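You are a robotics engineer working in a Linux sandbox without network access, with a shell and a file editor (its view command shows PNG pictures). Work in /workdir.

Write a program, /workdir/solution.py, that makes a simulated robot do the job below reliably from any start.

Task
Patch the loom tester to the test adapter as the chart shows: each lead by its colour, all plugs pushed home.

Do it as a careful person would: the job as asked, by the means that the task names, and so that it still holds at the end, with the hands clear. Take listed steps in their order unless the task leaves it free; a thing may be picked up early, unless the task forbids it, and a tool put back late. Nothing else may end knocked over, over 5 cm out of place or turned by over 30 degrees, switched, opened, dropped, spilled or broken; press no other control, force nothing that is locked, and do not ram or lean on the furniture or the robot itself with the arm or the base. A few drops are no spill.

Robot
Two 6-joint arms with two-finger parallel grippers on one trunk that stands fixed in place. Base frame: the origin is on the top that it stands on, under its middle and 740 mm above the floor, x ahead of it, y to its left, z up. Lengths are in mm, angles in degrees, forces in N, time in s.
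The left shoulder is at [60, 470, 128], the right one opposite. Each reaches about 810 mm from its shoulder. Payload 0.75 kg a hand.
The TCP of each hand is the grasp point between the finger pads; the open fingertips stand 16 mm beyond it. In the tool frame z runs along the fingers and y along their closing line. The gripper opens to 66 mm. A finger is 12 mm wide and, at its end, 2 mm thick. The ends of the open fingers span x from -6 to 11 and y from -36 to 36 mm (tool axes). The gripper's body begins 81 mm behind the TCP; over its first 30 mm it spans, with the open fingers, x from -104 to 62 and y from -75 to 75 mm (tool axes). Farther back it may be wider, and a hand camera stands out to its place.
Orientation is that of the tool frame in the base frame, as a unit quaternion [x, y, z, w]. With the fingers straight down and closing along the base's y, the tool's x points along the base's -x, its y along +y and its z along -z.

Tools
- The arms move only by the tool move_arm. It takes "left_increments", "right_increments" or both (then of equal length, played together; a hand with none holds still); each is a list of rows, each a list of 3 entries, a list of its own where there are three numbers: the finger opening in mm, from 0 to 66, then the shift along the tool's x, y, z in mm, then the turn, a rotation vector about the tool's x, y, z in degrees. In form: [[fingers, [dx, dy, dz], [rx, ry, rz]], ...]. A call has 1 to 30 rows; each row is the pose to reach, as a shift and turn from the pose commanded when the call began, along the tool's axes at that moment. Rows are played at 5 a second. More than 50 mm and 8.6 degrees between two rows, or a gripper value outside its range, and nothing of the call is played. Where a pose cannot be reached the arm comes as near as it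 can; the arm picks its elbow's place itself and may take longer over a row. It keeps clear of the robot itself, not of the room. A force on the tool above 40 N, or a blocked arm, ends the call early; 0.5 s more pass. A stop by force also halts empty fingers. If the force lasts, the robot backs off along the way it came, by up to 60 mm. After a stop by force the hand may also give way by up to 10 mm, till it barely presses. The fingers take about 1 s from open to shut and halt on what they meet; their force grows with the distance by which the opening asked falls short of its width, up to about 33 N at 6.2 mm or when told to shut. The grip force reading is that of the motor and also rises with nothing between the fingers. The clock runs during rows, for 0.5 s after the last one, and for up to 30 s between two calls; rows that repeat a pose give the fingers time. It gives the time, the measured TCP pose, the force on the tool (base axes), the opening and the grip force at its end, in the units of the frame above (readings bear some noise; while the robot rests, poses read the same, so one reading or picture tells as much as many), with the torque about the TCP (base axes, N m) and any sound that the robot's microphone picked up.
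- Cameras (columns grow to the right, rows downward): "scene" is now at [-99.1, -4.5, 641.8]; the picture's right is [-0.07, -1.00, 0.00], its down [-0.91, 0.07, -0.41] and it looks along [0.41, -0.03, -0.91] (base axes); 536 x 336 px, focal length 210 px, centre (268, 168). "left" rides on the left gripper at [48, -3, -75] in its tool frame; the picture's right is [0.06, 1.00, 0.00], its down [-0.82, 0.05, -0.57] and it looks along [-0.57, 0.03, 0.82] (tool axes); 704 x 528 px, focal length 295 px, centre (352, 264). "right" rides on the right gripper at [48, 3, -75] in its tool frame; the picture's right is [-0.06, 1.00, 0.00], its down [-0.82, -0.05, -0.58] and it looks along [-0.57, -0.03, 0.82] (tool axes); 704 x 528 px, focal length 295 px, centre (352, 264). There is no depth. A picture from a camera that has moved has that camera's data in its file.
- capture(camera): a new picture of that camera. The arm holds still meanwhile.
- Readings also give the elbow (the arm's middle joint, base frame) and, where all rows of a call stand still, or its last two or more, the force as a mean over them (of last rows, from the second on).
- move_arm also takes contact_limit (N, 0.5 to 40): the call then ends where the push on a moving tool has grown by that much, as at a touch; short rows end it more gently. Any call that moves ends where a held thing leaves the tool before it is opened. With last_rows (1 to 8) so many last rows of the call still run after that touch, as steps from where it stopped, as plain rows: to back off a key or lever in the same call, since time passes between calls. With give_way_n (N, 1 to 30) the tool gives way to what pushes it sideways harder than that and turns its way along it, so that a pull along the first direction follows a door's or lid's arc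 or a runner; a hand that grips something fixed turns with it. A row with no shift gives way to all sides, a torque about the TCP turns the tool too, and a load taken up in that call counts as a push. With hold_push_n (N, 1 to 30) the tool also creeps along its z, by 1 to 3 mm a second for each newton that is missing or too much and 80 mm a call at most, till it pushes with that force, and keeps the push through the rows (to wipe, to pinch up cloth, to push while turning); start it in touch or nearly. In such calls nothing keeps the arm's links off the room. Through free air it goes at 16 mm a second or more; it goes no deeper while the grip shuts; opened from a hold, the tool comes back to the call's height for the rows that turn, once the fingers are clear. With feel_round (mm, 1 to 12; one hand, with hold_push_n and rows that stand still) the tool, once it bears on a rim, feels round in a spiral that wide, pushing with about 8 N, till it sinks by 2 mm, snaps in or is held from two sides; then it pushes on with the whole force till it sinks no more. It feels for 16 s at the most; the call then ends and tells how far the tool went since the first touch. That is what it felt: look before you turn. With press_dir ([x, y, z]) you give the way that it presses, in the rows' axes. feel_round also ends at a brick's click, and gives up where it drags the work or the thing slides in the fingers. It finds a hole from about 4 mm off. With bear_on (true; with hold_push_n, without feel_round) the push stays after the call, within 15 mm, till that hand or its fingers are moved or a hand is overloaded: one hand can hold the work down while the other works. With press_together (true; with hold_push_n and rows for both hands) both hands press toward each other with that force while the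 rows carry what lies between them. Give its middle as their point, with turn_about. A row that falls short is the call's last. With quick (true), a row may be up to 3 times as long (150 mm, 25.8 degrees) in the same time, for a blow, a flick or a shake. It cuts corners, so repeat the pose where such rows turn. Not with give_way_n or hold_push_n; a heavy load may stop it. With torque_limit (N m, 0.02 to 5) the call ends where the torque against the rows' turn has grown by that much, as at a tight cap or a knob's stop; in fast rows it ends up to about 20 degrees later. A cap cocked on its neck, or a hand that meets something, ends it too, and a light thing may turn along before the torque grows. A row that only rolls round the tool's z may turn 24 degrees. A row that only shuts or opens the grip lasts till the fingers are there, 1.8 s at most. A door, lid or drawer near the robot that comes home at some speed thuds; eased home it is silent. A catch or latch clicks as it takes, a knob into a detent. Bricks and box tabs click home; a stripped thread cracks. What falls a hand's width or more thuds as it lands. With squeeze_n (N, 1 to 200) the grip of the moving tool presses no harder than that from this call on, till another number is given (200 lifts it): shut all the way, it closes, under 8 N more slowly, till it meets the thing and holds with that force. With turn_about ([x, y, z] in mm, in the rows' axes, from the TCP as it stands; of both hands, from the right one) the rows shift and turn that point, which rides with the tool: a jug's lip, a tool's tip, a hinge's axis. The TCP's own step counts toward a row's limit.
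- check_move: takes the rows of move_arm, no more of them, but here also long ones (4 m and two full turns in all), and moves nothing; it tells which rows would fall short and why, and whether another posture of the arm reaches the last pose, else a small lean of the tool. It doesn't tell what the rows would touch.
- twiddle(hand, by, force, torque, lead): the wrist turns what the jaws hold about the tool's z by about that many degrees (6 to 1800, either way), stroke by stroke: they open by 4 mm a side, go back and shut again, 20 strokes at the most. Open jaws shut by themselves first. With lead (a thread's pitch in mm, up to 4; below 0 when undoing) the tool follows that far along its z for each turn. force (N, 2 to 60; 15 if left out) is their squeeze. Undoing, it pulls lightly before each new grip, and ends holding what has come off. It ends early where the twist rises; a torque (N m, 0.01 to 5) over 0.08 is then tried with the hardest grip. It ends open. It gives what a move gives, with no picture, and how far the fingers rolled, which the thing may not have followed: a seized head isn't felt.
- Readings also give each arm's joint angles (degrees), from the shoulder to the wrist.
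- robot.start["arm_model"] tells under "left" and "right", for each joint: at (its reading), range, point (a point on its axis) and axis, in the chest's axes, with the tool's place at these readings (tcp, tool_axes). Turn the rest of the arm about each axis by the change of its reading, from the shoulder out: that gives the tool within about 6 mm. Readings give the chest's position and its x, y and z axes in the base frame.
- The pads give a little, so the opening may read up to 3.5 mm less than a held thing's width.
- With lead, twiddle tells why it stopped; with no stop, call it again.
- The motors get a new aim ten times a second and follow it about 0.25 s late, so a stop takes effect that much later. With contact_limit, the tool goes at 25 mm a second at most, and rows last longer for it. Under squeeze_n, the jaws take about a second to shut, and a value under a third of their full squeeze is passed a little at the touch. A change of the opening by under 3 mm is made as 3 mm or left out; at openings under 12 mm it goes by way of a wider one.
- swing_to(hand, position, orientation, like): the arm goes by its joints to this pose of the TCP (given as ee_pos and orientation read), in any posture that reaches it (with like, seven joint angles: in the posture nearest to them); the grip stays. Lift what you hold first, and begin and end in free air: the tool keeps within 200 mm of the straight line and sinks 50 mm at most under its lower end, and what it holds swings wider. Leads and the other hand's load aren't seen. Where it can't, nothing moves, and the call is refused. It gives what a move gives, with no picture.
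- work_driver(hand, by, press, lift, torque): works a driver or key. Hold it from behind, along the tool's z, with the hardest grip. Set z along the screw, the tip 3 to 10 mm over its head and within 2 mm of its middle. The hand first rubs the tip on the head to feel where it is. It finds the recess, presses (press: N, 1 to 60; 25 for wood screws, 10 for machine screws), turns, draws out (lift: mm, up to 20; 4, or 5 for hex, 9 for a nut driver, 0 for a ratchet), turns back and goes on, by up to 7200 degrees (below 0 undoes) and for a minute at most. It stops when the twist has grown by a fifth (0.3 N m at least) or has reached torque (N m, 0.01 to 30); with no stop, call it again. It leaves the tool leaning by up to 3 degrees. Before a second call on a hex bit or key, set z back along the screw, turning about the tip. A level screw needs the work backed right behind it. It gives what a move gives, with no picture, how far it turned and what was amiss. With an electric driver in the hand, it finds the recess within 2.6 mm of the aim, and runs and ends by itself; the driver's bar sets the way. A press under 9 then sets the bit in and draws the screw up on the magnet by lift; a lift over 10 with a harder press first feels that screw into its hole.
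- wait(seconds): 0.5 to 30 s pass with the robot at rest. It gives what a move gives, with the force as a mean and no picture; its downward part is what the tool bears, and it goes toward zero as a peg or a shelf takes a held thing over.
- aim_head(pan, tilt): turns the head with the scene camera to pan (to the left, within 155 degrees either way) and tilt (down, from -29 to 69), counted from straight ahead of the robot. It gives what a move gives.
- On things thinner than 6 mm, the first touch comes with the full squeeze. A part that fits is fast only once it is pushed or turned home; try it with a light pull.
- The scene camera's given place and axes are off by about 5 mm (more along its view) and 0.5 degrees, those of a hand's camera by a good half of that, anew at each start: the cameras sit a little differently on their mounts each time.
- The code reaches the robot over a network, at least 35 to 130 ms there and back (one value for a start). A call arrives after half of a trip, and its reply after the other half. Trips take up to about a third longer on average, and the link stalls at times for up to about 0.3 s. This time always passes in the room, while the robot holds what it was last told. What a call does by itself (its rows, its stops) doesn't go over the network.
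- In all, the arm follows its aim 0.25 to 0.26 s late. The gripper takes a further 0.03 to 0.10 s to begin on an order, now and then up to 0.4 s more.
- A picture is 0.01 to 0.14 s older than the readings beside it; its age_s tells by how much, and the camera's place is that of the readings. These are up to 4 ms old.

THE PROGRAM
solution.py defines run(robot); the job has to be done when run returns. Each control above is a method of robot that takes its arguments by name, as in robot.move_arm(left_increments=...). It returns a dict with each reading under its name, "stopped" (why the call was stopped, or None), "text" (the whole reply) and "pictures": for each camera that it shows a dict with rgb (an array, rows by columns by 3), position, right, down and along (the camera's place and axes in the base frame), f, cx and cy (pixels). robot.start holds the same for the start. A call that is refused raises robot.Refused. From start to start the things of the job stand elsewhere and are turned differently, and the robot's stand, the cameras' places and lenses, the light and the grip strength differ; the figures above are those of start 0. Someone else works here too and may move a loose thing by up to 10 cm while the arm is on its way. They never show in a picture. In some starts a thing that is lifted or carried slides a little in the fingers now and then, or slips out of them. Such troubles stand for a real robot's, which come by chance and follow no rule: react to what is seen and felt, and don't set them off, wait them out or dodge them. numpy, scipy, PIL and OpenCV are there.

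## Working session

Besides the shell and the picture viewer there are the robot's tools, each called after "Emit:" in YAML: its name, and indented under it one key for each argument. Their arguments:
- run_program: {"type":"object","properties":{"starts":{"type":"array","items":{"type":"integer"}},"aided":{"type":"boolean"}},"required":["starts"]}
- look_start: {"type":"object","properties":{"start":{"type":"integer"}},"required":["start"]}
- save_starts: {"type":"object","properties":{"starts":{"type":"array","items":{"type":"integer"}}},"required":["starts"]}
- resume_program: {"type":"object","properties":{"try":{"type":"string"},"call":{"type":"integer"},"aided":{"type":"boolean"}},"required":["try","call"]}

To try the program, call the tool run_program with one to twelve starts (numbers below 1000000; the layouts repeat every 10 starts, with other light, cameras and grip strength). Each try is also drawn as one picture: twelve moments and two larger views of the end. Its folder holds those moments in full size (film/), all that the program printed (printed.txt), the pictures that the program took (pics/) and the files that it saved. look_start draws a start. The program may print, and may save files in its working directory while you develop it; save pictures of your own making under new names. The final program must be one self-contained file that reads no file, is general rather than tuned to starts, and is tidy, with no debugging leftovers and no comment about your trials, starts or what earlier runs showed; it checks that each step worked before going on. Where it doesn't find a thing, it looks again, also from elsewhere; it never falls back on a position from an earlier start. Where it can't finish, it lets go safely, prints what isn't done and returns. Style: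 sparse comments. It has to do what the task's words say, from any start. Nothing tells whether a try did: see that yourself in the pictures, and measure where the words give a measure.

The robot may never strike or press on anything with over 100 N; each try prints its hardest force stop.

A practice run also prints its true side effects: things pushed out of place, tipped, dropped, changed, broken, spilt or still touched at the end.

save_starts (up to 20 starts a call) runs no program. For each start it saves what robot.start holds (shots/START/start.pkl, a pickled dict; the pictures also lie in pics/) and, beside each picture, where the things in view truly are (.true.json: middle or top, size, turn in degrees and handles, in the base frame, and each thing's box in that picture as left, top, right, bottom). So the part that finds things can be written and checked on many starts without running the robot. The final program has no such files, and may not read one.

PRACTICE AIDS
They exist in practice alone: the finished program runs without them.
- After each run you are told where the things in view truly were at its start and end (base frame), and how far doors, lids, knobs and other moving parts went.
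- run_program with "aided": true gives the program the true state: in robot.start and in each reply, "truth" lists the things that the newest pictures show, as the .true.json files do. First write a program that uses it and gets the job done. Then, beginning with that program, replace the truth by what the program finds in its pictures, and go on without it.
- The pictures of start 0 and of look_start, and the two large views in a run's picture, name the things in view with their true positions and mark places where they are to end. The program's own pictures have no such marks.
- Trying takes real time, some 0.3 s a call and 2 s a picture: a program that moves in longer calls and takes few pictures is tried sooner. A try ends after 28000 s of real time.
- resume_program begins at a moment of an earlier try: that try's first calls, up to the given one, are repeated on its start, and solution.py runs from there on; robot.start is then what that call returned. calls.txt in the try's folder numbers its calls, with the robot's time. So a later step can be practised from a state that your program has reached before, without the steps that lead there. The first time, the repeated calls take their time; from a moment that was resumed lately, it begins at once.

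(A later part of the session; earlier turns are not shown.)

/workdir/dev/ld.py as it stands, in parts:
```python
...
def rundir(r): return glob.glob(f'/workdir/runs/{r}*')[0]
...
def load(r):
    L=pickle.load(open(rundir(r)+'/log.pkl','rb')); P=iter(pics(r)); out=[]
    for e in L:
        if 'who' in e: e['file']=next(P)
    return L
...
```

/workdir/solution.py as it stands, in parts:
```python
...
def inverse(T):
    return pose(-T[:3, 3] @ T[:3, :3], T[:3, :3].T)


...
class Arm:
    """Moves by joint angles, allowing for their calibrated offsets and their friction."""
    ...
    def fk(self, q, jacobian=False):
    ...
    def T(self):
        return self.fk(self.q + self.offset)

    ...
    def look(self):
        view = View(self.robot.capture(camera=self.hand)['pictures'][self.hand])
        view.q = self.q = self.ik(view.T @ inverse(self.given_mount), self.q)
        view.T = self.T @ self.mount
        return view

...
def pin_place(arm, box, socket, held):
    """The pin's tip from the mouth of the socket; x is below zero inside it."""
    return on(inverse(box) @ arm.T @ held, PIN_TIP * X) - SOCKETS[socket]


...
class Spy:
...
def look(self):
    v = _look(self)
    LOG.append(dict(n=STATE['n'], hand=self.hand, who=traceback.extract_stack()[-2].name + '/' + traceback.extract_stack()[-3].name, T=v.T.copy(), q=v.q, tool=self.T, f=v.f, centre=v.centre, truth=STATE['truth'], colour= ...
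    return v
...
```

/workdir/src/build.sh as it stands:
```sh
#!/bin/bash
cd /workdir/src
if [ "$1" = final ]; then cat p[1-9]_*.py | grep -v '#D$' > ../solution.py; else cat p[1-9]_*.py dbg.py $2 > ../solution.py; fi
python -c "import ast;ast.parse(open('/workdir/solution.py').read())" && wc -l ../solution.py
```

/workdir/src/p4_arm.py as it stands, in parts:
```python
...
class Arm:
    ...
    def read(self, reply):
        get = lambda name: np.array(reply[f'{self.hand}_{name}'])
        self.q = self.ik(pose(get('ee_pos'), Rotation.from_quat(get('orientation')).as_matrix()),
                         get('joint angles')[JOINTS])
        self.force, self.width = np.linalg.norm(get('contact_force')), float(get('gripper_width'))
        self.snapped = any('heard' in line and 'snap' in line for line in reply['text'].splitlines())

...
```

```bash
cd /workdir/src && cat p2_vis.py; cat ../dev/ld.py; ls ../runs; nproc
```

```text
# ---------------------------------------------------------------- pictures

def sample(img, uv):
    uv = uv.astype('f4')
    return cv2.remap(img, uv[..., 0], uv[..., 1], cv2.INTER_LINEAR, borderMode=cv2.BORDER_REPLICATE)


def grid(xs, ys, z):
    a, b = np.meshgrid(xs, ys, indexing='ij')
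    return np.dstack([a, b, np.full(a.shape, z)])


def colour_masks(img, grey, dark=0.42):
    n = cv2.GaussianBlur(img, (0, 0), 0.6) / np.float32(grey)
    r, g, b = n.transpose(2, 0, 1)
    m = n.max(2) + 0.06
    return {'red': ramp((r - np.maximum(g, b)) / m, 0.3, 0.45),
            'yellow': ramp((np.minimum(r, g) - b) / m, 0.14, 0.28) * ramp((r - g) / m, -0.05, 0.03),
            'green': ramp((g - np.maximum(r, b)) / m, 0.14, 0.28),
            'blue': ramp((b - np.maximum(r, g)) / m, 0.2, 0.36),
            'black': ramp(m, dark + 0.08, dark - 0.08) * ramp(np.ptp(n, axis=2), 0.14, 0.07)}


class View:
    def __init__(self, picture):
        self.img = np.asarray(picture['rgb']).astype('f4')
        self.f = picture['f']
        self.centre = np.array([picture['cx'], picture['cy']]) - 0.5
        axes = np.c_[picture['right'], picture['down'], picture['along']]
        self.T = pose(picture['position'], Rotation.from_matrix(axes).as_matrix())

    def px(self, points, T=None):
        T = self.T if T is None else T
        c = (points - T[:3, 3]) @ T[:3, :3]
        return self.centre + self.f * c[..., :2] / np.maximum(c[..., 2:], 1)

    def hit(self, uv, point, normal=Z):
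        uv = np.asarray(uv, float)
        ray = np.concatenate([(uv - self.centre) / self.f, np.ones(uv.shape[:-1] + (1,))], -1)
        ray = ray @ self.T[:3, :3].T
        return self.T[:3, 3] + ray * ((point - self.T[:3, 3]) @ normal / (ray @ normal))[..., None]

    def inside(self, uv, margin=3):
        return ((uv > margin) & (uv < np.array(self.img.shape[1::-1]) - 1 - margin)).all(-1)

    def table_grey(self):
        uv = self.px(grid(np.arange(130, 330, 6.0), np.arange(-480, 480, 6.0), 0))
        c = sample(self.img, uv)[self.inside(uv)]
        c = c[np.ptp(c, axis=1) < 0.3 * c.max(1)]
        if len(c) < 20:
            return np.full(3, np.percentile(self.img, 80) + 1)
        return np.median(c[c.sum(1) >= 0.6 * np.percentile(c.sum(1), 90)], 0)

    def masks(self, **options):
        return colour_masks(self.img, self.table_grey(), **options)


def edge_search(img, uv, normal, reach, rising=False):
    """Offset and strength of the best edge along each normal."""
    t = np.arange(-reach - 1, reach + 1.01, 0.5)
    line = uv[:, None] + normal[:, None] * t[:, None]
    side = normal[:, None, ::-1] * [1, -1]
    s = sum(sample(img, line + a * side) for a in (-0.7, 0, 0.7)) / 3
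    g, t = s[:, 2:] - s[:, :-2], t[1:-1]
    g = g if rising else np.linalg.norm(g, axis=2)
    i = np.clip((g * np.exp(-0.35 * (t / reach) ** 2)).argmax(1), 1, len(t) - 2)
    a, b, c = (g[np.arange(len(uv)), i + k] for k in (-1, 0, 1))
    return t[i] + 0.5 * np.clip(0.5 * (a - c) / np.minimum(a - 2 * b + c, -1e-6), -1, 1), b


def circle(n):
    a = np.linspace(0, 2 * np.pi, n, endpoint=False)
    return np.c_[0 * a, np.cos(a), np.sin(a)]


# ---------------------------------------------------------------- plugs

PLUG_CLOUDS = [np.vstack([x * X + r * circle(32) for x, r in part]) for part in PLUG_PARTS]
CELL = 1.5


def plug_kernels():
    a = np.arange(-42, 42.1, CELL)
    cells, kernels = grid(a, a, 0), []
    for yaw in np.arange(0, 360, 7.5):
        x, y, _ = (cells @ rot(Z, yaw)).transpose(2, 0, 1)

        def band(x0, x1, y0, y1):
            k = np.ones_like(x)
            for distance in (x - x0, x1 - x, np.abs(y) - y0, y1 - np.abs(y)):
                k = k * ramp(distance, -CELL / 2, CELL / 2)
            return (k / k.sum()).astype('f4')

        body = (0.8 * band(-17, 12, -9, 5.7) + 0.2 * band(-34, -17, -9, 2.5) - 0.3 * band(-17, 12, 8, 11)
                - 0.4 * band(15, 24, 3.5, 7) - 0.2 * band(-34, -23, 5.5, 8))
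        kernels.append((yaw, body, band(14, 27, -9, 1.5) - 0.6 * band(32, 38, -9, 3)))
    return kernels


KERNELS = plug_kernels()


def find_plugs(view, low, high, colours):
    """Plugs lying on the table between two corners, as (colour, frame, score)."""
    cells = grid(np.arange(low[0], high[0], CELL), np.arange(low[1], high[1], CELL), RADIUS)
    uv = view.px(cells)
    seen = view.inside(uv, 0).astype('f4')
    masks = {c: sample(m, uv) * seen for c, m in view.masks().items()}
    pin = np.array([cv2.filter2D(masks['yellow'], -1, k, borderType=0) for _, _, k in KERNELS])
    found = []
    for colour in colours:
        body = np.array([cv2.filter2D(masks[colour], -1, k, borderType=0) for _, k, _ in KERNELS])
        scores = np.minimum(body + 0.5 * pin, 2 * body)
        best = scores.max(0)
        for _ in range(3):
            i, j = np.unravel_index(best.argmax(), best.shape)
            if best[i, j] < 0.7:
                break
            F = pose(cells[i, j], rot(Z, KERNELS[scores[:, i, j].argmax()][0]))
            found.append((colour, F, float(best[i, j])))
            best[(np.abs(on(inverse(F), cells))[..., :2] < [40, 12]).all(2)] = 0
    return found


def plug_outline(view, F):
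    """Points of the plug's silhouette in its own frame, with their normals in the picture."""
    uvs = [view.px(on(F, cloud)) for cloud in PLUG_CLOUDS]
    hulls = [cv2.convexHull(uv.astype('f4'), returnPoints=False)[:, 0] for uv in uvs]
    points, normals = [], []
    for k, cover in enumerate((1, 2, 1)):
        uv, cloud = uvs[k][hulls[k]], PLUG_CLOUDS[k][hulls[k]]
        edge = np.roll(uv, -1, 0) - uv
        length = np.linalg.norm(edge, axis=1)
        start = np.r_[0, np.cumsum(length)]
        t = np.arange(0, start[-1], 2.0)
        i = np.searchsorted(start, t, 'right') - 1
        w = ((t - start[i]) / length[i])[:, None]
        p = cloud[i] * (1 - w) + np.roll(cloud, -1, 0)[i] * w
        q = uv[i] + edge[i] * w
        n = unit(edge[i][:, ::-1] * [1, -1])
        n *= np.sign(((q - uv.mean(0)) * n).sum(1))[:, None]
        other = uvs[cover][hulls[cover]].astype('f4')
        keep = np.array([cv2.pointPolygonTest(other, tuple(a.tolist()), True) < -1 for a in q])
        keep &= (p[:, 0] > -30.7) | (np.abs(p[:, 1]) > 2.6)
        points.append(p[keep])
        normals.append(n[keep])
    return np.vstack(points), np.vstack(normals)


def shift_plug(F, d):
    return frame(on(F, d[:3]), F[:3, :3] @ [1, np.radians(d[3]), np.radians(d[4])])


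def fit_plug(view, F0, sigma, reaches=(5, 3, 2, 2), hidden=(0, 0)):
    """Refine shift, yaw and tilt on the silhouette; also gives the share of it that fits."""
    d, sigma = np.zeros(6), np.r_[sigma, 0.3]
    for reach in reaches:
        F = shift_plug(F0, d)
        points, normals = plug_outline(view, F)
        keep = (points[:, 0] <= hidden[0]) | (points[:, 0] >= hidden[1])
        points, normals = points[keep], normals[keep]
        if len(points) < 10:
            return F0, 0.0
        uv = view.px(on(F, points))
        offset, strength = edge_search(view.img, uv, normals, reach)
        weight = ramp(strength, 2, 12) * view.inside(uv)
        axis = unit(uv[points[:, 0].argmax()] - uv[points[:, 0].argmin()])
        goal = uv + normals * offset[:, None]

        def residual(e):
            # The last parameter is the swelling of the outline by blur.
            return ((view.px(on(shift_plug(F0, e), points)) - goal) * normals).sum(1) + e[5]

        d = robust_step(residual, d, weight * np.where(np.abs(normals @ axis) > 0.5, 1.6, 1), sigma, reach / 4)
    return shift_plug(F0, d), float(((np.abs(residual(d)) < 0.8) * weight).mean())


# ---------------------------------------------------------------- sockets

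def box_frame(x, y, yaw):
    return pose([x, y, SOCKET_HEIGHT], rot(Z, yaw))


def chains(points, accept, tolerance):
    """Index lists of five evenly spaced points on a line."""
    for i, j in itertools.permutations(range(len(points)), 2):
        span = points[j] - points[i]
        if accept(i, j, span):
            ideal = points[i] + np.linspace(0, 1, 5)[:, None] * span
            distance = np.linalg.norm(points[None] - ideal[:, None], axis=2)
            if distance.min(1).max() < tolerance * np.linalg.norm(span):
                yield distance.argmin(1)


def find_socket_row(view):
    """Pixels of five ring centres in a row, or None."""
    value = view.img.max(2)
    dark = cv2.GaussianBlur(value, (0, 0), 0.6) < 0.58 * cv2.medianBlur(value.astype('u1'), 51)
    rings = []
    for c in cv2.findContours(dark.astype('u1'), cv2.RETR_EXTERNAL, cv2.CHAIN_APPROX_NONE)[0]:
        if 25 < len(c) < 250:
            centre, size, turn = cv2.fitEllipse(c)
            if size[0] > 6:
                q = (c[:, 0] - centre) @ rot(Z, turn)[:2, :2] * 2 / size
                if np.abs(np.linalg.norm(q, axis=1) - 1).mean() * size[0] < 1:
                    rings.append(centre)
    rings = np.reshape(rings, (-1, 2))
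    row = next(chains(view.hit(rings, SOCKET_HEIGHT * Z),
                      lambda i, j, s: 130 < np.linalg.norm(s) < 195 and abs(s[0]) < 0.6 * s[1], 0.03), None)
    return None if row is None else rings[row]


def fit_box(view, box, free):
    """The box frame refined on the rings of the free sockets, and the share that fits of each."""
    value = view.img.max(2)
    spokes = circle(24)
    points = np.vstack([SOCKETS[k] + r * spokes for k in free for r in (5.9, 9.5)])
    sign = np.tile(np.repeat([-1.0, 1], 24), len(free))
    steps = np.arange(-6, 6.1, 0.5)
    shifts = grid(steps, steps, 0).reshape(-1, 3)
    log = np.log(cv2.GaussianBlur(value, (0, 0), 0.7) + 12)
    score = sample(log, view.px(on(box, points)[None] + shifts[:, None])) @ sign * 2 / len(sign)
    start = np.r_[shifts[(score - 0.002 * (shifts ** 2).sum(1)).argmax()], 0, 0, 0, 0]

    spokes = circle(48)
    points = np.vstack([SOCKETS[k] + r * spokes for k in free for r in RING_RADII])
    spokes = np.vstack([s * spokes for _ in free for s in (1, -1)])
    d, sigma = start, np.array([3, 3, 1.5, 0.3, 0.3, 0.3, 0.4])
    for reach in (2, 1.5, 1.5):
        B = nudge(box, d)
        uv = view.px(on(B, points))
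        normals = unit(view.px(on(B, points + 0.05 * np.cross(X, spokes))) - uv)[:, ::-1] * [1, -1]
        normals *= np.sign((normals * (view.px(on(B, points + 0.05 * spokes)) - uv)).sum(1))[:, None]
        offset, strength = edge_search(value, uv, normals, reach, rising=True)
        weight = ramp(strength, 2, 8) * view.inside(uv)
        goal = uv + normals * offset[:, None]

        def residual(e):
            return ((view.px(on(nudge(box, e), points)) - goal) * normals).sum(1) + e[6]

        d = robust_step(residual, d, weight, sigma, 0.4)
    return nudge(box, d), ((np.abs(residual(d)) < 0.6) * weight).reshape(len(free), -1).mean(1)


import pickle,time,glob,json,sys,os
from PIL import Image
def note(*a): pass
for f in sorted(glob.glob('/workdir/src/p[1-9]_*.py')): exec(open(f).read())
np.set_printoptions(suppress=True,linewidth=220,precision=2)
def rundir(r): return glob.glob(f'/workdir/runs/{r}*')[0]
def pics(r): return [f for f in sorted(glob.glob(rundir(r)+'/pics/*.png'),key=lambda f:int(os.path.basename(f).split('_')[0])) if not os.path.basename(f).startswith('000')]
def load(r):
    L=pickle.load(open(rundir(r)+'/log.pkl','rb')); P=iter(pics(r)); out=[]
    for e in L:
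        if 'who' in e: e['file']=next(P)
    return L
def view(e):
    v=View.__new__(View); v.img=np.asarray(Image.open(e['file']).convert('RGB')).astype('f4'); v.f=e['f']; v.centre=e['centre']; v.T=e['T']; v.q=e['q']; return v
002_start1
003_start0
004_start0
005_start0
006_start0
006_start4
006_start7
006_start9
007_start0
008_start0
009_start0
010_start0
011_start0
012_start0
012_start1
012_start2
012_start4
2
```

```bash
cd /workdir/runs && grep -E "push|=== next|heard|stop|seat " 012_start2/printed.txt | cut -c1-150 | head -130
```

```text
[39#13] === next right yellow () 0
[59#16] push 6 [-9.7 -0.2  1.2] [ 0.1 -0.2  0.2] [10.1  7.4 -3.5] False
[60#16] push 10 [-12.2  -0.9   1.1] [ 0.   0.2 -0.1] [15.3  6.5 -2.9] False
   [61] move_arm: heard: snap
[61#16] push 13 [-16.5  -0.7   2. ] [0.1 0.5 0.3] [17.9  7.9 -4.6] True
[66#17] seat yellow [-0.3 -0.2  0.6] 1.00 0.99
[66#17] === next left yellow () 0
[91#21] push 6 [-5.8 -0.7  0.5] [-0.1 -0.5 -0. ] [11.7 -7.9 -4.7] False
[92#21] push 10 [-10.1  -0.    1.2] [0.3 0.2 0.1] [ 13.8 -10.3  -4.5] False
[93#21] push 13 [-11.6   0.2   1.2] [0.2 0.1 0.1] [21.2 -8.8 -7. ] False
[94#21] push 16 [-12.1   0.1   1.5] [0.3 0.  0.5] [ 26.6 -11.3  -4.6] False
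[95#21] push 18 [-13.8   0.3   1.6] [0.4 0.  0.3] [25.1 -9.1 -4.5] False
[96#21] push 20 [-17.6   0.5   1.8] [ 0.4  0.1 -0.1] [ 26.1 -10.1  -5.4] False
[97#21] push 22 [-21.    0.5   2.6] [ 0.3  0.4 -0.4] [ 31.1 -15.4  -5. ] False
[102#22] seat yellow [3.3 0.9 0.3] 0.98 1.00
[113#22] push 6 [-12.3   0.6  -0. ] [ 0.  -0.2  0. ] [16.7 -9.  -4.3] False
[114#22] push 10 [-12.    0.7   0.1] [ 0.1 -0.2  0.1] [19.4 -9.7 -8.8] False
[115#22] push 13 [-12.    0.6   0.2] [ 0.2 -0.2  0.5] [21.8 -8.5 -8.4] False
[116#22] push 16 [-12.1   0.7   0.3] [ 0.2 -0.2  0.5] [ 22.2  -6.5 -11.2] False
[117#22] push 18 [-12.2   0.6   0.4] [ 0.3 -0.2  0.5] [ 26.4  -5.5 -10.4] False
[118#22] push 20 [-12.4   0.7   0.5] [ 0.4 -0.2  0.5] [ 31.4 -12.6 -12.3] False
[119#22] push 22 [-13.1   0.6   0.3] [ 0.4 -0.2  0.4] [ 31.5 -11.7 -12.7] False
[120#22] push 24 [-14.7   0.3   0.9] [ 0.3 -0.1  0.4] [ 32.5 -12.1  -9.7] False
   [121] move_arm: heard: snap
   [121] move_arm: stopped in row 3 (left hand): the force on the tool passed its limit at 40 N (the readings are from after the stop); the commanded 
yellow plug, left side: the left arm was stopped: stopped in row 3 (left hand): the force on the tool passed its limit at 40 N (the readings are from 
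[124#22] === next left green () 0
[147#25] push 6 [-9.8 -0.1 -0.1] [-0.2 -0.1 -0.1] [ 8.1 -8.2 -5.2] False
[148#25] push 10 [-12.   -0.1   0.1] [ 0.   0.  -0.1] [ 14.9 -11.3  -5.6] False
   [149] move_arm: heard: snap
[149#25] push 13 [-16.2   0.3   0.9] [ 0.1  0.1 -0.4] [ 19.5 -15.   -5.3] True
[154#26] seat green [-0.1  0.7 -0.2] 0.96 0.98
[154#26] === next right green () 0
[180#29] push 6 [-6.6  0.   1.1] [ 0.5 -0.6 -0.5] [ 6.3  2.7 -6.9] False
[181#29] push 10 [-9.8 -0.4  1.1] [ 0.4 -0.5  0.3] [ 9.8  4.5 -4.7] False
[182#29] push 13 [-11.1  -0.3   0.9] [ 0.2 -0.4 -0. ] [20.4  9.6 -1.8] False
[183#29] push 16 [-12.2  -0.4   1.2] [ 0.1 -0.2 -0.1] [24.4 12.1 -2.5] False
   [184] move_arm: heard: snap
[184#29] push 18 [-15.3  -0.3   1. ] [ 0.  -0.1  0.4] [23.1 10.5 -4.2] True
[189#30] seat green [ 0.9  0.4 -0.4] 0.98 0.98
[189#30] === next left red () 0
[211#33] push 6 [-9.1 -0.4  0.6] [ 0.  -0.  -0.1] [ 8.5 -8.  -6. ] False
[212#33] push 10 [-11.7  -0.2   0.6] [0.2 0.2 0. ] [ 15.  -12.4  -5.3] False
   [213] move_arm: heard: snap
[213#33] push 13 [-16.2  -0.2   0.8] [ 0.4  0.1 -0.2] [17.2 -6.7 -6.5] True
[218#34] seat red [0.5 0.  0.1] 0.88 0.99
[218#34] === next right red () 0
   [237] move_arm: stopped in row 6 (right hand): the held thing left the tool; the commanded pose is now the measured one
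red plug, right side: the right arm was stopped: stopped in row 6 (right hand): the held thing left the tool; the commanded pose is now the measured o
[240#36] === next right red () 0
[269#41] push 6 [-7.4 -0.5 -0.5] [ 0.  -0.4 -0.1] [ 9.1  6.4 -7.6] False
[270#41] push 10 [-10.8  -0.8   0.2] [-0.3  0.  -0.1] [13.3  8.3 -4.6] False
[271#41] push 13 [-12.   -0.7   0.1] [-0.4  0.  -0.2] [22.4  9.1 -7.5] False
   [272] move_arm: heard: snap
[272#41] push 16 [-15.7  -0.7   0.8] [-0.4  0.3 -0.2] [23.4 11.  -8.1] True
[277#42] seat red [ 0.6 -0.1 -0.2] 0.96 1.00
[277#42] === next right black () 0
[303#45] push 6 [-8.2 -0.1  0.8] [-0.  -0.3 -0.4] [ 9.1  7.8 -6.5] False
[304#45] push 10 [-10.6  -0.3   1. ] [-0.1 -0.2 -0.2] [13.9  7.9 -6.4] False
[305#45] push 13 [-11.3  -0.5   1. ] [-0.1 -0.1 -0.3] [20.7 11.8 -5.3] False
[306#45] push 16 [-12.1  -0.7   1.1] [-0.1 -0.1 -0.4] [20.2  6.2 -9.4] False
[307#45] push 18 [-12.5  -0.8   1.2] [-0.3 -0.1 -0.5] [28.6 15.1 -5. ] False
[308#45] push 20 [-12.6  -1.    1.1] [-0.3 -0.2 -0.5] [29.5 11.2 -6.1] False
   [309] move_arm: heard: snap
[309#45] push 22 [-17.6  -0.7   1.6] [-0.3  0.   0.2] [29.7 15.2 -5.4] True
[314#46] seat black [-0.4 -0.8 -1.8] 0.86 0.88
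[314#46] === next left black () 0
   [330] move_arm: stopped in row 7 (left hand): the held thing left the tool; the commanded pose is now the measured one
black plug, left side: the left arm was stopped: stopped in row 7 (left hand): the held thing left the tool; the commanded pose is now the measured on
[333#49] === next left black () 0
[363#53] push 6 [-10.5  -0.5   1.1] [-0.2  0.1  0.4] [ 12.5 -12.4  -2.8] False
   [364] move_arm: heard: snap
[364#53] push 10 [-15.3  -0.6   1.1] [-0.   0.4  0.5] [ 16.9 -15.2  -5.9] True
[369#54] seat black [ 0.4  0.6 -0.5] 0.93 0.86
[369#54] === next right blue () 0
[389#57] push 6 [-6.9 -0.1  1. ] [ 0.2  0.  -0.2] [ 9.8  7.5 -4.5] False
[390#57] push 10 [-10.6  -0.2   1.3] [-0.1  0.  -0.1] [12.8  9.1 -5.7] False
[391#57] push 13 [-11.9  -0.3   1.1] [-0.3  0.  -0.3] [21.1 12.4 -3.6] False
[392#57] push 16 [-12.6  -0.4   1.1] [-0.5 -0.1 -0.5] [26.1 13.2 -6.4] False
[393#57] push 18 [-12.7  -0.3   1.2] [-0.4 -0.1 -0.6] [28.3 13.4 -4.1] False
   [394] move_arm: heard: snap
[394#57] push 20 [-16.3  -0.5   1.1] [-0.5  0.   0.1] [25.6 13.1 -6.6] True
[399#58] seat blue [ 0.5 -0.  -0.3] 0.91 0.97
[399#58] === next left blue () 0
[424#61] push 6 [-5.8 -0.5  0.7] [-0.3 -0.7  0.2] [11.3 -6.9 -5. ] False
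[425#61] push 10 [-9.4 -0.4  1.2] [-0.1 -0.2  0.1] [11.5 -6.7 -7.3] False
[426#61] push 13 [-12.1  -0.7   1.4] [0.2 0.2 0.2] [ 21.5 -10.   -6.3] False
[427#61] push 16 [-14.1  -0.3   1.5] [0.2 0.3 0.3] [ 25.4 -13.5  -8.8] False
[428#61] push 18 [-15.9  -0.3   1.9] [0.2 0.1 0.2] [ 28.3 -14.5  -7.8] False
   [429] move_arm: heard: snap
[429#61] push 20 [-18.2  -0.4   1.8] [0.1 0.2 0.3] [ 32.5 -14.6  -5.7] True
[434#62] seat blue [-1.3  0.5 -0.2] 0.91 0.99
[438#63] seat green [-0.2  0.2 -0.1] 0.94 0.99
[440#64] seat red [ 0.2  0.3 -0.1] 0.91 1.00
[442#65] seat black [ 0.5  0.2 -0.5] 0.91 0.87
[444#66] seat yellow [1.2 0.2 0.2] 0.96 1.00
[453#66] push 6 [-13.9   0.3   0.2] [-0.2 -0.2 -0.3] [ 16.5 -11.   -0.1] False
[454#66] push 10 [-14.    0.2   0.3] [ 0.1 -0.2  0.1] [14.9 -4.7 -3.7] False
[455#66] push 13 [-14.    0.2   0.2] [ 0.1 -0.3  0.3] [19.9 -9.6 -1.5] False
[456#66] push 16 [-15.5   0.3   0.9] [ 0.3 -0.1  0.2] [19.5 -3.4 -3.7] False
[457#66] push 18 [-15.5   0.4   0.8] [ 0.3 -0.2  0.2] [ 29.6 -12.6  -2.3] False
[458#66] push 20 [-15.5   0.4   0.9] [ 0.3 -0.2  0.2] [ 29.1 -11.9  -3.9] False
[459#66] push 22 [-15.6   0.3   0.9] [ 0.3 -0.2  0.2] [ 32.6 -11.8  -3.9] False
[460#66] push 24 [-15.6   0.4   1. ] [ 0.3 -0.2  0.2] [ 34.9 -13.1  -3. ] False
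[465#67] seat yellow [-0.1  0.5  0.1] 0.96 1.00
[467#68] seat blue [-0.9  0.5 -0.3] 0.91 0.99
[470#69] seat red [ 0.6  0.  -0.1] 0.95 0.99
[472#70] seat yellow [0.4 0.3 0.6] 0.98 1.00
[474#71] seat green [ 0.9  0.4 -0.4] 0.95 0.97
[476#72] seat blue [ 0.6  0.5 -0.2] 0.95 0.97
[478#73] seat black [ 1.3 -0.6 -1.7] 0.87 0.85
```

```bash
cd /workdir/runs && grep -E "push|=== next|heard|stop|seat " 012_start1/printed.txt | cut -c1-110 | head -150
```

```text
[42#14] === next left green () 65
[60#16] === next right black () 0
[89#19] push 6 [-5.9  0.2  0.6] [ 0.3 -0.1 -0.3] [11.8  8.5 -3.6] False
[90#19] push 10 [-9.9 -0.2  1.4] [-0.1  0.  -0. ] [11.4  5.3 -5.3] False
[91#19] push 13 [-11.3  -0.5   1. ] [-0.2  0.1  0. ] [22.3 13.6 -2.7] False
[92#19] push 16 [-11.9  -0.8   1. ] [-0.3  0.  -0.2] [22.4  8.4 -5.2] False
[93#19] push 18 [-12.1  -0.9   1. ] [-0.3  0.  -0.3] [26. 11. -7.] False
[94#19] push 20 [-12.1  -1.    1.1] [-0.3 -0.1 -0.3] [28.5 14.5 -6.3] False
[95#19] push 22 [-13.   -1.    1.3] [-0.3 -0.1 -0.3] [33.7 18.9 -3.3] False
[100#20] seat black [ 3.8 -0.5 -0.5] 0.99 0.91
[108#20] push 6 [-12.2  -0.4  -0.4] [-0.1 -0.1 -0.1] [13.7  9.2 -1. ] False
[109#20] push 10 [-12.2  -0.5  -0.4] [-0.2 -0.1 -0.2] [13.6  8.6 -3.8] False
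[110#20] push 13 [-12.5  -0.7  -0.3] [-0.4 -0.2 -0.2] [18.3  9.2 -4.7] False
[111#20] push 16 [-12.5  -0.7  -0.2] [-0.4 -0.2 -0.4] [24.6 13.  -2.7] False
[112#20] push 18 [-12.6  -0.6  -0.2] [-0.5 -0.2 -0.6] [24.1  8.5 -4.7] False
[113#20] push 20 [-12.6  -0.7  -0.2] [-0.5 -0.2 -0.6] [27.7  9.3 -5. ] False
[114#20] push 22 [-12.6  -0.8  -0.1] [-0.5 -0.2 -0.6] [30.7 12.2 -5.2] False
[115#20] push 24 [-12.6  -0.9  -0.2] [-0.5 -0.3 -0.4] [ 27.3   5.7 -10.2] False
[116#20] push 26 [-12.6  -1.   -0.1] [-0.5 -0.3 -0.4] [29.1  5.9 -8. ] False
   [117] move_arm: stopped in row 4 (right hand): the force on the tool passed its limit at 40 N (the readings
black plug, right side: the right arm was stopped: stopped in row 4 (right hand): the force on the tool passed
[121#20] === next left black () 0
[148#24] push 6 [-6.1  0.3  0.6] [-0.3 -0.4  0. ] [11.7 -7.5 -3.1] False
[149#24] push 10 [-10.3   0.4   1. ] [-0.1 -0.2 -0.4] [ 13.  -10.2  -5.4] False
[150#24] push 13 [-11.9   0.7   0.9] [ 0.1 -0.1  0. ] [ 21.3 -11.2  -3.7] False
   [151] move_arm: heard: snap
[151#24] push 16 [-15.3   1.    0.8] [ 0.1 -0.  -0.2] [ 20.5 -12.1  -6.3] True
[156#25] seat black [ 0.9  0.4 -0.4] 1.00 0.92
[156#25] === next right yellow () 0
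[178#28] push 6 [-8.3 -0.3  0.8] [ 0.2 -0.5  0.3] [ 8.5  5.9 -4.1] False
[179#28] push 10 [-11.   -0.5   1.5] [-0.1  0.1 -0. ] [13.2  7.3 -5.2] False
[180#28] push 13 [-13.6  -0.5   1.2] [-0.1 -0.1 -0. ] [16.8  9.8 -5. ] False
   [181] move_arm: heard: snap
[181#28] push 16 [-16.1  -0.5   1.3] [-0.1  0.   0.1] [24.4 12.2 -4.2] True
[186#29] seat yellow [0.6 0.  0.2] 0.99 1.00
[186#29] === next left yellow () 0
[210#33] push 6 [-9.1  0.2  0.8] [ 0.1 -0.4 -0.2] [ 7.4 -4.6 -5.9] False
[211#33] push 10 [-11.5   0.3   0.9] [ 0.4 -0.1  0. ] [ 16.5 -11.   -4.7] False
   [212] move_arm: heard: snap
[212#33] push 13 [-16.1   0.4   0.9] [ 0.3  0.5 -0.1] [ 20.5 -12.4  -5.2] True
[217#34] seat yellow [ 0.1  0.1 -0. ] 0.98 1.00
[217#34] === next right green () 0
[243#37] push 6 [-7.2  0.1  0.7] [-0.1 -0.2 -0.2] [10.9  8.3 -2. ] False
[244#37] push 10 [-10.1  -0.1   0.8] [-0.2  0.1 -0.1] [14.9  9.2 -4. ] False
[245#37] push 13 [-11.5  -0.4   1. ] [-0.4  0.2 -0.3] [20.5  9.9 -3.6] False
   [246] move_arm: heard: snap
[246#37] push 16 [-15.6   0.1   0.7] [-0.3  0.2 -0.2] [22.1 12.  -5.3] True
[251#38] seat green [0.7 0.1 0. ] 0.80 1.00
[251#38] === next left green () 0
[272#41] push 6 [-8.1  0.1  0.5] [-0.2 -0.3 -0. ] [ 7.8 -8.4 -5.4] False
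[273#41] push 10 [-11.5   0.2   0.6] [-0.1 -0.1 -0. ] [ 16.2 -15.5  -3.1] False
   [274] move_arm: heard: snap
[274#41] push 13 [-16.5   0.    0.5] [0.4 0.  0.1] [13.5 -6.9 -7.9] True
[279#42] seat green [-0.1  0.  -0.3] 0.89 1.00
[279#42] === next left red () 0
[307#45] push 6 [-5.6  0.3 -0.6] [ 0.2 -0.4  0.5] [ 14.9 -11.6  -8.3] False
[308#45] push 10 [-10.1   0.6   0.6] [ 0.3  0.1 -0. ] [11.1 -9.3 -8.9] False
[309#45] push 13 [-12.    0.6   0.4] [ 0.5 -0.   0.3] [ 23.3 -16.3  -4.9] False
[310#45] push 16 [-12.7   0.9   0.1] [ 0.4 -0.   0.3] [ 26.9 -16.9  -7.2] False
[311#45] push 18 [-13.1   1.    0.2] [ 0.5 -0.1  0.4] [ 27.1 -13.8  -9.6] False
   [312] move_arm: stopped in row 4 (left hand): the force on the tool passed its limit at 40 N (the readings 
red plug, left side: the left arm was stopped: stopped in row 4 (left hand): the force on the tool passed its 
[319#45] === next right red () 0
[341#48] push 6 [-8.4 -0.   0.6] [-0.1 -0.  -0. ] [ 6.2  2.  -6. ] False
[342#48] push 10 [-12.    0.    0.8] [-0.1  0.3 -0.1] [15.9  9.5 -7.4] False
   [343] move_arm: heard: snap
[343#48] push 13 [-16.2   0.    1. ] [-0.4  0.6  0.2] [20.5 11.4 -8.1] True
[348#49] seat red [0.3 0.4 0.3] 0.98 1.00
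[348#49] === next left red () 0
[366#52] === next left red () 0
[386#55] push 6 [-6.2  0.1  0.6] [-0.  -0.4  0.4] [ 9.9 -5.9 -6.7] False
[387#55] push 10 [-7.2  0.   0.5] [-0.1 -0.3  0.4] [13.  -9.  -6.6] False
[388#55] push 13 [-10.6   0.4   0.8] [ 0.1 -0.1  0.1] [15.9 -9.  -6.2] False
[389#55] push 16 [-11.2   0.6   0.9] [ 0.1 -0.1  0.2] [ 25.8 -11.9  -6. ] False
[390#55] push 18 [-11.1   0.7   0.8] [ 0.1 -0.2  0.2] [ 31.9 -16.8  -4.8] False
[391#55] push 20 [-11.1   0.7   0.8] [ 0.1 -0.2  0.2] [ 31.4 -14.3  -6.6] False
   [392] move_arm: stopped in row 4 (left hand): the force on the tool passed its limit at 40 N (the readings 
red plug, left side: the left arm was stopped: stopped in row 4 (left hand): the force on the tool passed its 
[399#55] === next left blue () 0
[422#58] push 6 [-6.1 -0.3 -0.1] [-0.  -0.8  0.3] [13.4 -7.9 -5.8] False
[423#58] push 10 [-8.8  0.1  1.3] [ 0.2 -0.1  0.2] [11.3 -4.4 -9.5] False
[424#58] push 13 [-11.    0.2   1.2] [0.3 0.1 0.2] [ 23.5 -12.9  -6.4] False
[425#58] push 16 [-11.6   0.3   1.3] [ 0.3 -0.   0.2] [26.2 -8.6 -7.9] False
[426#58] push 18 [-12.1   0.3   1.3] [ 0.3 -0.   0.3] [ 30.3 -10.3 -10.3] False
[427#58] push 20 [-12.1   0.4   1.3] [ 0.4 -0.   0.4] [ 33.2  -9.8 -10.6] False
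   [428] move_arm: stopped in row 3 (left hand): the force on the tool passed its limit at 40 N (the readings 
blue plug, left side: the left arm was stopped: stopped in row 3 (left hand): the force on the tool passed its
[435#58] === next right blue () 0
[460#62] push 6 [-6.  -0.4 -0.3] [ 0.1 -0.6 -0.1] [ 8.2  4.8 -8.5] False
[461#62] push 10 [-10.8  -0.4   0. ] [-0.  -0.5  0.5] [10.1  7.9 -8.4] False
   [462] move_arm: heard: snap
[462#62] push 13 [-15.2  -0.4  -0.1] [-0.3 -0.1  0.3] [14.9 11.1 -7.2] True
[467#63] seat blue [1.7 0.2 0.1] 0.95 1.00
[467#63] === next left blue () 0
[503#67] push 6 [-6.3  0.  -1.3] [-0.1 -0.5  0.9] [ 10.5  -6.8 -12. ] False
[504#67] push 10 [-10.3   0.2   0.5] [0.1 0.4 0.7] [13.6 -9.8 -7.9] False
[505#67] push 13 [-11.6   0.5   0.9] [0.3 0.2 0.5] [ 23.9 -12.2  -7.2] False
[506#67] push 16 [-12.2   0.3   1.5] [ 0.2 -0.2  0.6] [ 26.7 -11.4  -6.6] False
[507#67] push 18 [-12.4   0.4   1.6] [ 0.3 -0.2  0.6] [ 27.3 -12.5  -9.6] False
[508#67] push 20 [-12.9   0.8   1.6] [ 0.3 -0.2  0.5] [ 31.5 -14.8  -7.9] False
[509#67] push 22 [-14.5   0.8   1.9] [ 0.1 -0.2  0.4] [ 32.  -13.9  -4.2] False
[510#67] push 24 [-18.9   0.7   2.7] [0.2 0.5 0.2] [ 29.1 -13.   -3.5] False
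[511#67] push 26 [-24.3   0.5   2.9] [0.4 0.6 0.3] [ 33.2 -16.6  -3.9] False
[516#68] seat blue [ 3.5  0.5 -0.1] 0.93 1.00
[525#68] push 6 [-12.2   0.    0. ] [ 0.2 -0.2  0.2] [18.1 -9.3 -2.1] False
[526#68] push 10 [-12.2   0.2  -0. ] [ 0.1 -0.3  0.2] [19.1 -6.8 -6.4] False
[527#68] push 13 [-12.2   0.3  -0. ] [ 0.2 -0.3  0.2] [24.9 -7.5 -5.4] False
[528#68] push 16 [-12.6   0.4  -0. ] [ 0.1 -0.3  0.3] [ 30.2 -10.4  -6.4] False
[529#68] push 18 [-12.5   0.4  -0.1] [ 0.1 -0.5  0.3] [ 30.8 -10.1  -8.9] False
[530#68] push 20 [-12.5   0.5  -0.1] [ 0.1 -0.5  0.3] [ 32.4 -10.   -7.6] False
[531#68] push 22 [-12.5   0.6  -0. ] [ 0.1 -0.5  0.3] [32.7 -9.3 -9.1] False
   [532] move_arm: stopped in row 4 (left hand): the force on the tool passed its limit at 40 N (the readings 
blue plug, left side: the left arm was stopped: stopped in row 4 (left hand): the force on the tool passed its
[535#68] === next left red () 0
[552#70] === next left red () 0
[572#73] push 6 [-6.1  0.2  0.2] [-0.1 -0.3  0.4] [ 9.7 -6.8 -6.4] False
[573#73] push 10 [-10.4   0.3   0.4] [0.  0.1 0. ] [ 16.6 -14.   -5.8] False
[574#73] push 13 [-11.7   0.4   0.7] [0.3 0.1 0.2] [ 22.2 -13.7  -7.6] False
[575#73] push 16 [-12.4   0.5   0.6] [0.2 0.1 0.3] [ 27.7 -15.8  -4.9] False
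[576#73] push 18 [-12.5   0.5   0.6] [ 0.2 -0.2  0.6] [ 25.4 -10.9 -10.4] False
[577#73] push 20 [-12.7   0.5   0.6] [ 0.3 -0.2  0.8] [ 30.6 -15.4  -8. ] False
[578#73] push 22 [-12.8   0.6   0.6] [ 0.3 -0.2  0.8] [ 33.2 -14.2 -10.3] False
[583#74] seat red [ 4.3  0.6 -0.1] 0.93 1.00
[594#74] push 6 [-11.6   0.2   0.1] [ 0.4 -0.2  0.4] [12.2 -6.1 -7.2] False
[595#74] push 10 [-11.6   0.4   0.1] [ 0.4 -0.2  0.4] [17.4 -9.  -7.6] False
[596#74] push 13 [-11.6   0.5   0.1] [ 0.4 -0.2  0.4] [ 24.  -15.4  -6.8] False
[597#74] push 16 [-11.5   0.6   0. ] [ 0.4 -0.3  0.4] [ 27.2 -14.2  -6.8] False
[598#74] push 18 [-11.6   0.7   0. ] [ 0.4 -0.3  0.4] [ 22.7  -8.1 -13.1] False
[599#74] push 20 [-11.7   0.6   0. ] [ 0.3 -0.3  0.5] [ 31.6 -14.7 -11.5] False
[600#74] push 22 [-11.7   0.9   0. ] [ 0.4 -0.3  0.4] [ 28.6  -9.  -14.8] False
[601#74] push 24 [-11.7   0.9   0. ] [ 0.4 -0.3  0.4] [ 31.2 -10.2 -13.6] False
[602#74] push 26 [-11.8   0.9  -0.1] [ 0.4 -0.4  0.4] [ 30.4  -6.5 -14.8] False
   [603] move_arm: stopped in row 4 (left hand): the force on the tool passed its limit at 40 N (the readings 
red plug, left side: the left arm was stopped: stopped in row 4 (left hand): the force on the tool passed its 
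[610#75] seat green [-0.2 -0.4 -0.2] 0.91 1.00
[612#76] seat red [3.9 0.6 0.2] 0.90 1.00
[618#76] push 6 [-11.7   0.2  -0.1] [0.1 0.2 0.2] [ 17.  -11.1  -2.1] False
[619#76] push 10 [-11.6   0.3  -0. ] [ 0.2 -0.1  0.4] [ 21.8 -12.7  -3. ] False
[620#76] push 13 [-11.6   0.5  -0. ] [ 0.4 -0.   0.5] [ 24.4 -14.1  -3.5] False
[621#76] push 16 [-11.7   0.6  -0.1] [ 0.3 -0.2  0.5] [27.1 -9.3 -5.5] False
[622#76] push 18 [-11.7   0.6  -0.1] [ 0.3 -0.2  0.5] [24.9 -7.4 -7.6] False
[623#76] push 20 [-11.6   0.7  -0.1] [ 0.4 -0.2  0.5] [ 31.4 -11.2  -7.1] False
[624#76] push 22 [-11.8   0.8  -0. ] [ 0.4 -0.2  0.5] [ 32.6 -12.4  -7.8] False
   [625] move_arm: stopped in row 4 (left hand): the force on the tool passed its limit at 40 N (the readings 
red plug, left side: the left arm was stopped: stopped in row 4 (left hand): the force on the tool passed its 
[630#77] seat black [ 0.9 -0.  -0.5] 0.97 0.92
[632#78] seat yellow [ 0.3 -0.   0.3] 1.00 1.00
[634#79] seat blue [3.8 0.4 0.2] 0.94 1.00
[645#79] push 6 [-12.2  -0.1  -0.4] [ 0.3 -0.1  0.5] [20.2 -8.5 -5.4] False
[646#79] push 10 [-12.2   0.3  -0.4] [ 0.3 -0.2  0.4] [24.3 -9.5 -4.6] False
```

```bash
cd /workdir && cat src/x_probe.py; ls shots dev; sed -n 300,314p runs/012_start1/calls.txt | cut -c1-160; ls runs/012_start1; sed -n '/^\[279#42\] === next/,/^\[319/p' runs/012_start1/printed.txt | cut -c1-200
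```

```text
def run(robot):
    a=Arm(robot,'right'); a.swing(pose([200,-340,130],tool(90,25))); back=inverse(a.fk(a.aim))
    def chk(Ts,w=20):
        return robot.check_move(right_increments=[[w,D[:3,3].tolist(),rotvec(D[:3,:3]).tolist()] for D in (back@T for T in Ts)])
    r=chk([pose([158,-386,z],tool(80,10)) for z in (100,60,36,16)]+[pose([200,-340,16],tool(90,30))]); print({k:v for k,v in r.items() if k!='pictures'})
    r=chk([pose([200,-340,16],tool(90,30))]); print(r['text'])
    import re
    for pitch,roll in ((30,0),(10,0),(30,15),(30,-15)):
      for z in (16,60,115):
        out=[]
        for y in (-340,-370,-400,-430,-460):
            xs=np.arange(230,85,-5); t=chk([pose([x,y,z],tool(90,pitch,roll)) for x in xs])['text']
            m=re.search(r'rows? (\d+)',t); out.append(int(xs[int(m.group(1))-1]) if m else 0)
        print(pitch,roll,z,out)
    print(t)
dev:
arm0.py
ba1.py
ba2.py
ba3.py
ba4.py
det.pkl
e2.py
e3.py
e4.py
e5.py
e6.py
g1.py
g2.py
g3.py
g4.py
g5.py
g6.py
gp.py
k1.py
ld.py
lib0.py
mont.py
t1.py
tc.py
vis0.py
vis1.py
vis2.py

shots:
0
1
10
11
12
13
14
15
16
17
18
19
2
3
4
5
6
7
8
9
300 405.7 s move_arm
301 406.6 s move_arm
302 407.6 s move_arm
303 408.5 s move_arm
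304 409.5 s move_arm
305 410.8 s move_arm
306 412.0 s move_arm
307 413.3 s move_arm
308 414.7 s move_arm
309 416.1 s move_arm
310 417.4 s move_arm
311 418.8 s move_arm
312 420.2 s move_arm
313 421.7 s move_arm
314 426.3 s move_arm
calls.txt
film
film.png
log.pkl
pics
printed.txt
solution.py
[279#42] === next left red () 0
[281#43] plugs {red:(274.50 244.01 93.57 2.24)}
[282#43] grasp {pitch:30 roll:0 skew:0 along:-3 opening:24 floor:0 for_plugging:True cost:0.00} 0.00 36.37 0.00
[284#43] settle 0 0.91
[285#44] near [ 0.2  0.5 -0.8  1.1  0.1 -0. ] 0.93
      truth [263.0, 240.0, 7.0] 90
[290#44] settle 4 2.32
[291#44] down [ 0.5 -0.9  1.  -0.3 -0.1 -0.3]
[294#44] shut [-0.6 -0.8  0.9 -0.1  0.  -0.2] 11.60
      truth [263.0, 240.0, 7.0] 90
[298#44] settle 1 0.92
[299#45] inhand [ 1.2 -0.   0. ] [-0.   0.  -0.1] 0.92
      truth [155.0, 140.0, 45.0] 91
[299#45] inhand free (([ 1.2 -0.   0.2] [-0.   0.3 -0.1] 0.92))
[299#45] rings [ 0.5 -0.   0.9 -0.  -0.1 -0. ] [ 0.5 -0.   0.9] [1.] pitch 29.95
[304#45] settle 4 0.92
[304#45] aimed 0 0 [156.2 142.9  45.3]
      truth [144.0, 140.0, 44.0] 91
[305#45] enter 5 [-4.  -0.  -0.7] 16.04
[306#45] enter 9 [-5.2  0.2 -0.5] 17.58
[307#45] push 6 [-5.6  0.3 -0.6] [ 0.2 -0.4  0.5] [ 14.9 -11.6  -8.3] False
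[308#45] push 10 [-10.1   0.6   0.6] [ 0.3  0.1 -0. ] [11.1 -9.3 -8.9] False
[309#45] push 13 [-12.    0.6   0.4] [ 0.5 -0.   0.3] [ 23.3 -16.3  -4.9] False
[310#45] push 16 [-12.7   0.9   0.1] [ 0.4 -0.   0.3] [ 26.9 -16.9  -7.2] False
[311#45] push 18 [-13.1   1.    0.2] [ 0.5 -0.1  0.4] [ 27.1 -13.8  -9.6] False
   [312] move_arm: stopped in row 4 (left hand): the force on the tool passed its limit at 40 N (the readings are from after the stop); the commanded pose is now the measured one
red plug, left side: the left arm was stopped: stopped in row 4 (left hand): the force on the tool passed its limit at 40 N (the readings are from after the stop); the commanded pose is now the measur
[319#45] options ((17.07 1 red) (18.30 0 blue) (18.66 1 blue) (19.36 0 red))
```

```bash
cd /workdir && cat > dev/fitk.py <<'E'
exec(open('/workdir/dev/ld.py').read())
P=[e for r in ('012_start0','012_start1','012_start2','012_start4') for e in pickle.load(open(rundir(r)+'/log.pkl','rb')) if e.get('fn')=='press']
print(len(P))
for hand in ('left','right'):
    A=[];b=[]
    for e in P:
        if e['hand']!=hand: continue
        J=e['J'].copy(); J[:3]=np.degrees(J[:3])/1000
        Ji=np.linalg.inv(J).T
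        d=np.radians(e['aim']-e['q'])
        A.append(np.c_[-Ji[:3]*d, Ji[:3]]); b.append(e['F'])
    A=np.vstack(A); b=np.concatenate(b)
    for cols in (range(6),range(12)):
        x=np.linalg.lstsq(A[:,list(cols)],b,rcond=None)[0]
        r=(A[:,list(cols)]@x-b).reshape(-1,3)
        print(hand,x,r.std(0),r.mean(0))
for e in P[60:80]: print(e['hand'],e['force'],e['aim']-e['q'],e['F'])
E
python dev/fitk.py
```

```text
246
left [119.65 125.81 334.17 127.44  84.2    3.14] [2.22 3.16 3.08] [-0.38  0.61 -0.59]
left [133.7   33.5  270.21  95.3   94.06 -23.84  -3.11   5.56   2.43   2.49   2.52   4.2 ] [2.07 2.72 2.67] [-0.05 -0.01 -0.03]
right [145.95 138.73 267.62 -47.99  -4.83 -61.94] [2.1  2.95 2.31] [-0.22 -0.49 -0.26]
right [163.63  45.92 255.36 -60.18  26.76 -57.85   2.69   2.67   0.06  -5.12   0.56  -0.61] [2.08 2.64 1.91] [ 0.01 -0.02  0.02]
left [-13.    -0.17  -0.02] [ 1.81 -1.83  0.56  1.54  1.1  -0.43] [ 23.3 -16.3  -4.9]
left [-16.    -0.21  -0.03] [ 2.43 -1.84  0.65  1.79  1.44 -0.18] [ 26.9 -16.9  -7.2]
left [-18.    -0.23  -0.03] [ 2.72 -1.74  0.67  2.04  1.71 -0.31] [ 27.1 -13.8  -9.6]
right [-6.    0.01 -0.01] [ 0.32 -1.19  0.15  0.58  0.72 -0.22] [ 6.2  2.  -6. ]
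right [-10.     0.02  -0.01] [ 0.75 -1.17  0.22  0.52  1.1  -0.06] [15.9  9.5 -7.4]
right [-13.     0.02  -0.01] [ 0.76 -1.47  0.66  0.87  1.07 -0.2 ] [20.5 11.4 -8.1]
left [-6.   -0.08 -0.01] [ 0.83 -1.56  0.13  0.94  0.8  -0.32] [ 9.9 -5.9 -6.7]
left [-10.    -0.13  -0.02] [ 1.46 -1.56  0.26  1.15  1.22 -0.13] [13.  -9.  -6.6]
left [-13.    -0.17  -0.03] [ 1.57 -1.6   0.4   1.38  1.23 -0.23] [15.9 -9.  -6.2]
left [-16.    -0.21  -0.03] [ 2.36 -1.72  0.75  1.77  1.31 -0.09] [ 25.8 -11.9  -6. ]
left [-18.    -0.23  -0.04] [ 2.67 -1.69  0.85  2.05  1.53 -0.1 ] [ 31.9 -16.8  -4.8]
left [-20.    -0.26  -0.04] [ 2.94 -1.67  0.91  2.22  1.73 -0.1 ] [ 31.4 -14.3  -6.6]
left [-6.   -0.08 -0.01] [ 0.52 -1.15  0.24  0.87  1.18 -0.32] [13.4 -7.9 -5.8]
left [-10.    -0.13  -0.02] [ 0.73 -1.1   0.4   0.87  1.12 -0.41] [11.3 -4.4 -9.5]
left [-13.    -0.17  -0.02] [ 1.12 -1.31  0.7   1.07  1.29 -0.28] [ 23.5 -12.9  -6.4]
left [-16.    -0.2   -0.03] [ 1.59 -1.35  1.04  1.45  1.56 -0.2 ] [26.2 -8.6 -7.9]
left [-18.    -0.23  -0.03] [ 1.8  -1.3   1.12  1.57  1.81 -0.27] [ 30.3 -10.3 -10.3]
left [-20.    -0.25  -0.04] [ 2.02 -1.35  1.31  1.8   1.97 -0.4 ] [ 33.2  -9.8 -10.6]
right [-6.    0.01 -0.01] [ 0.91 -1.49 -0.09  0.96  0.97 -0.23] [ 8.2  4.8 -8.5]
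right [-10.     0.02  -0.01] [ 0.81 -1.45  0.04  1.29  1.16 -0.31] [10.1  7.9 -8.4]
```

```bash
cd /workdir && cat > dev/mkres.py <<'E'
# usage: python dev/mkres.py RUN CALL body.py  -> builds solution.py that resumes after a press call
import sys,subprocess
exec(open('/workdir/dev/ld.py').read())
r,call,body=sys.argv[1],int(sys.argv[2]),sys.argv[3]
L=pickle.load(open(rundir(r)+'/log.pkl','rb'))
st=pickle.load(open(f"/workdir/shots/{int(rundir(r).split('start')[-1])%10}/start.pkl",'rb'))
pr=[e for e in L if e.get('fn')=='press' and e['n']==call][0]
pu=[e for e in L if e.get('fn')=='push' and e['n']<call][-1]
lk=[e for e in L if 'who' in e and e['n']<call and e['hand']==pr['hand']][-1]
d=dict(model=st['arm_model'],chest=st['chest position'],hand=pr['hand'],aim=pr['aim'].tolist(),off=pr['off'].tolist(),box=pu['args'][1].tolist(),socket=int(pu['args'][2]),held=pu['args'][3].tolist(),mount=(inverse(lk['tool'])@lk['T']).tolist(),colour=lk['colour'])
pre=f'''
RES={d!r}
def resume(robot):
    robot=Spy(robot); s=dict(robot.start); s.setdefault('arm_model',RES['model']); s.setdefault('chest position',RES['chest'])
    robot.start=s
    r=robot.capture(camera=RES['hand']); s['pictures']=r['pictures']
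    arm=Arm(robot,RES['hand']); arm.offset=np.array(RES['off']); arm.aim=np.array(RES['aim']); arm.mount=np.array(RES['mount']); arm.opening=0.0
    STATE['colour']=RES['colour']; STATE['side']=arm.side
    return robot,arm,np.array(RES['box']),RES['socket'],np.array(RES['held'])
def tr():
    return [(t['centre'],t['tilt'],t.get('turn')) for t in STATE['truth'] if t['name']==STATE['colour']+' plug' and t['centre'][1]*STATE['side']>0]
'''
open('/workdir/src/x_tmp.py','w').write(pre+open(body).read())
print(subprocess.run(['/workdir/src/build.sh','x','x_tmp.py'],capture_output=True,text=True))
E
cat > src/x1.py <<'E'
def run(robot):
    robot,arm,box,socket,held=resume(robot)
    print([t for t in STATE['truth'] if 'red plug'==t['name']], pin_place(arm,box,socket,held))
    d=arm.fk(arm.aim)[:3,:3].T@(-box[:3,0])
    for n in (15,20,25,30):
        r=robot.move_arm(left_increments=[[0,[0,0,0],[0,0,0]]]*10,hold_push_n=n,press_dir=d.tolist())
        arm.read(r); print(n,pin_place(arm,box,socket,held),r['left_contact_force'],r['left_torque'],arm.width,r['time_s'])
        print('   ',[l for l in r['text'].splitlines() if not any(w in l for w in ('left_','right_','chest','head','time_s'))])
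        arm.look(); print(tr())
        if arm.snapped: break
    print(' '*2600)
E
python dev/mkres.py 012_start1 309 src/x1.py
```

```text
CompletedProcess(args=['/workdir/src/build.sh', 'x', 'x_tmp.py'], returncode=0, stdout='1433 ../solution.py\n', stderr='')
```

Emit:
resume_program:
  try: "012_start1"
  call: 309
  aided: true

```text
start 1: the program ran to its end; ended at 425 s after 9 calls; force stops 2, the hardest at 40 N; side effects: lt red lead b is still touched; picture: runs/013_start1/film.png
truly, at the start (base frame, mm): red patch lead middle [277.0, -59.0, 2.0]; red plug middle [291.0, -358.0, 7.0], turned 2.0 degrees; red plug middle [263.0, 239.0, 7.0], turned -175.0 degrees; yellow patch lead middle [150.0, 48.0, 3.0]; yellow plug middle [173.0, 346.0, 6.0], turned 175.0 degrees; green patch lead middle [206.0, -142.0, 3.0]; green plug middle [199.0, -441.0, 6.0], turned 179.0 degrees; green plug middle [246.0, 152.0, 6.0], turned -18.0 degrees; blue patch lead middle [315.0, 87.0, 2.0]; blue plug middle [314.0, -212.0, 7.0], turned -1.0 degrees; blue plug middle [315.0, 386.0, 7.0], turned -180.0 degrees; black patch lead middle [186.0, -22.0, 2.0]; black plug middle [159.0, -320.0, 7.0], turned -25.0 degrees; black plug middle [214.0, 275.0, 7.0], turned -7.0 degrees
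truly, at the end (base frame, mm): red patch lead middle [275.0, -51.0, 10.0]; red plug middle [292.0, -340.0, 7.0], turned 179.0 degrees; red plug middle [127.0, 141.0, 46.0], turned 98.0 degrees; yellow patch lead middle [220.0, 1.0, 17.0]; yellow plug middle [123.0, -220.0, 45.0], turned -90.0 degrees; yellow plug middle [123.0, 220.0, 45.0], turned -90.0 degrees; green patch lead middle [264.0, -52.0, 18.0]; green plug middle [124.0, -180.0, 45.0], turned -93.0 degrees; green plug middle [123.0, 100.0, 45.0], turned 90.0 degrees; blue patch lead middle [328.0, 88.0, 2.0]; blue plug middle [314.0, -209.0, 7.0], turned 171.0 degrees; blue plug middle [315.0, 387.0, 7.0], turned 180.0 degrees; black patch lead middle [261.0, 12.0, 18.0]; black plug middle [127.0, -100.0, 45.0], turned -91.0 degrees; black plug middle [124.0, 180.0, 45.0], turned 89.0 degrees; patch chart middle [-189.0, 16.0, 133.0], turned 80.0 degrees
```

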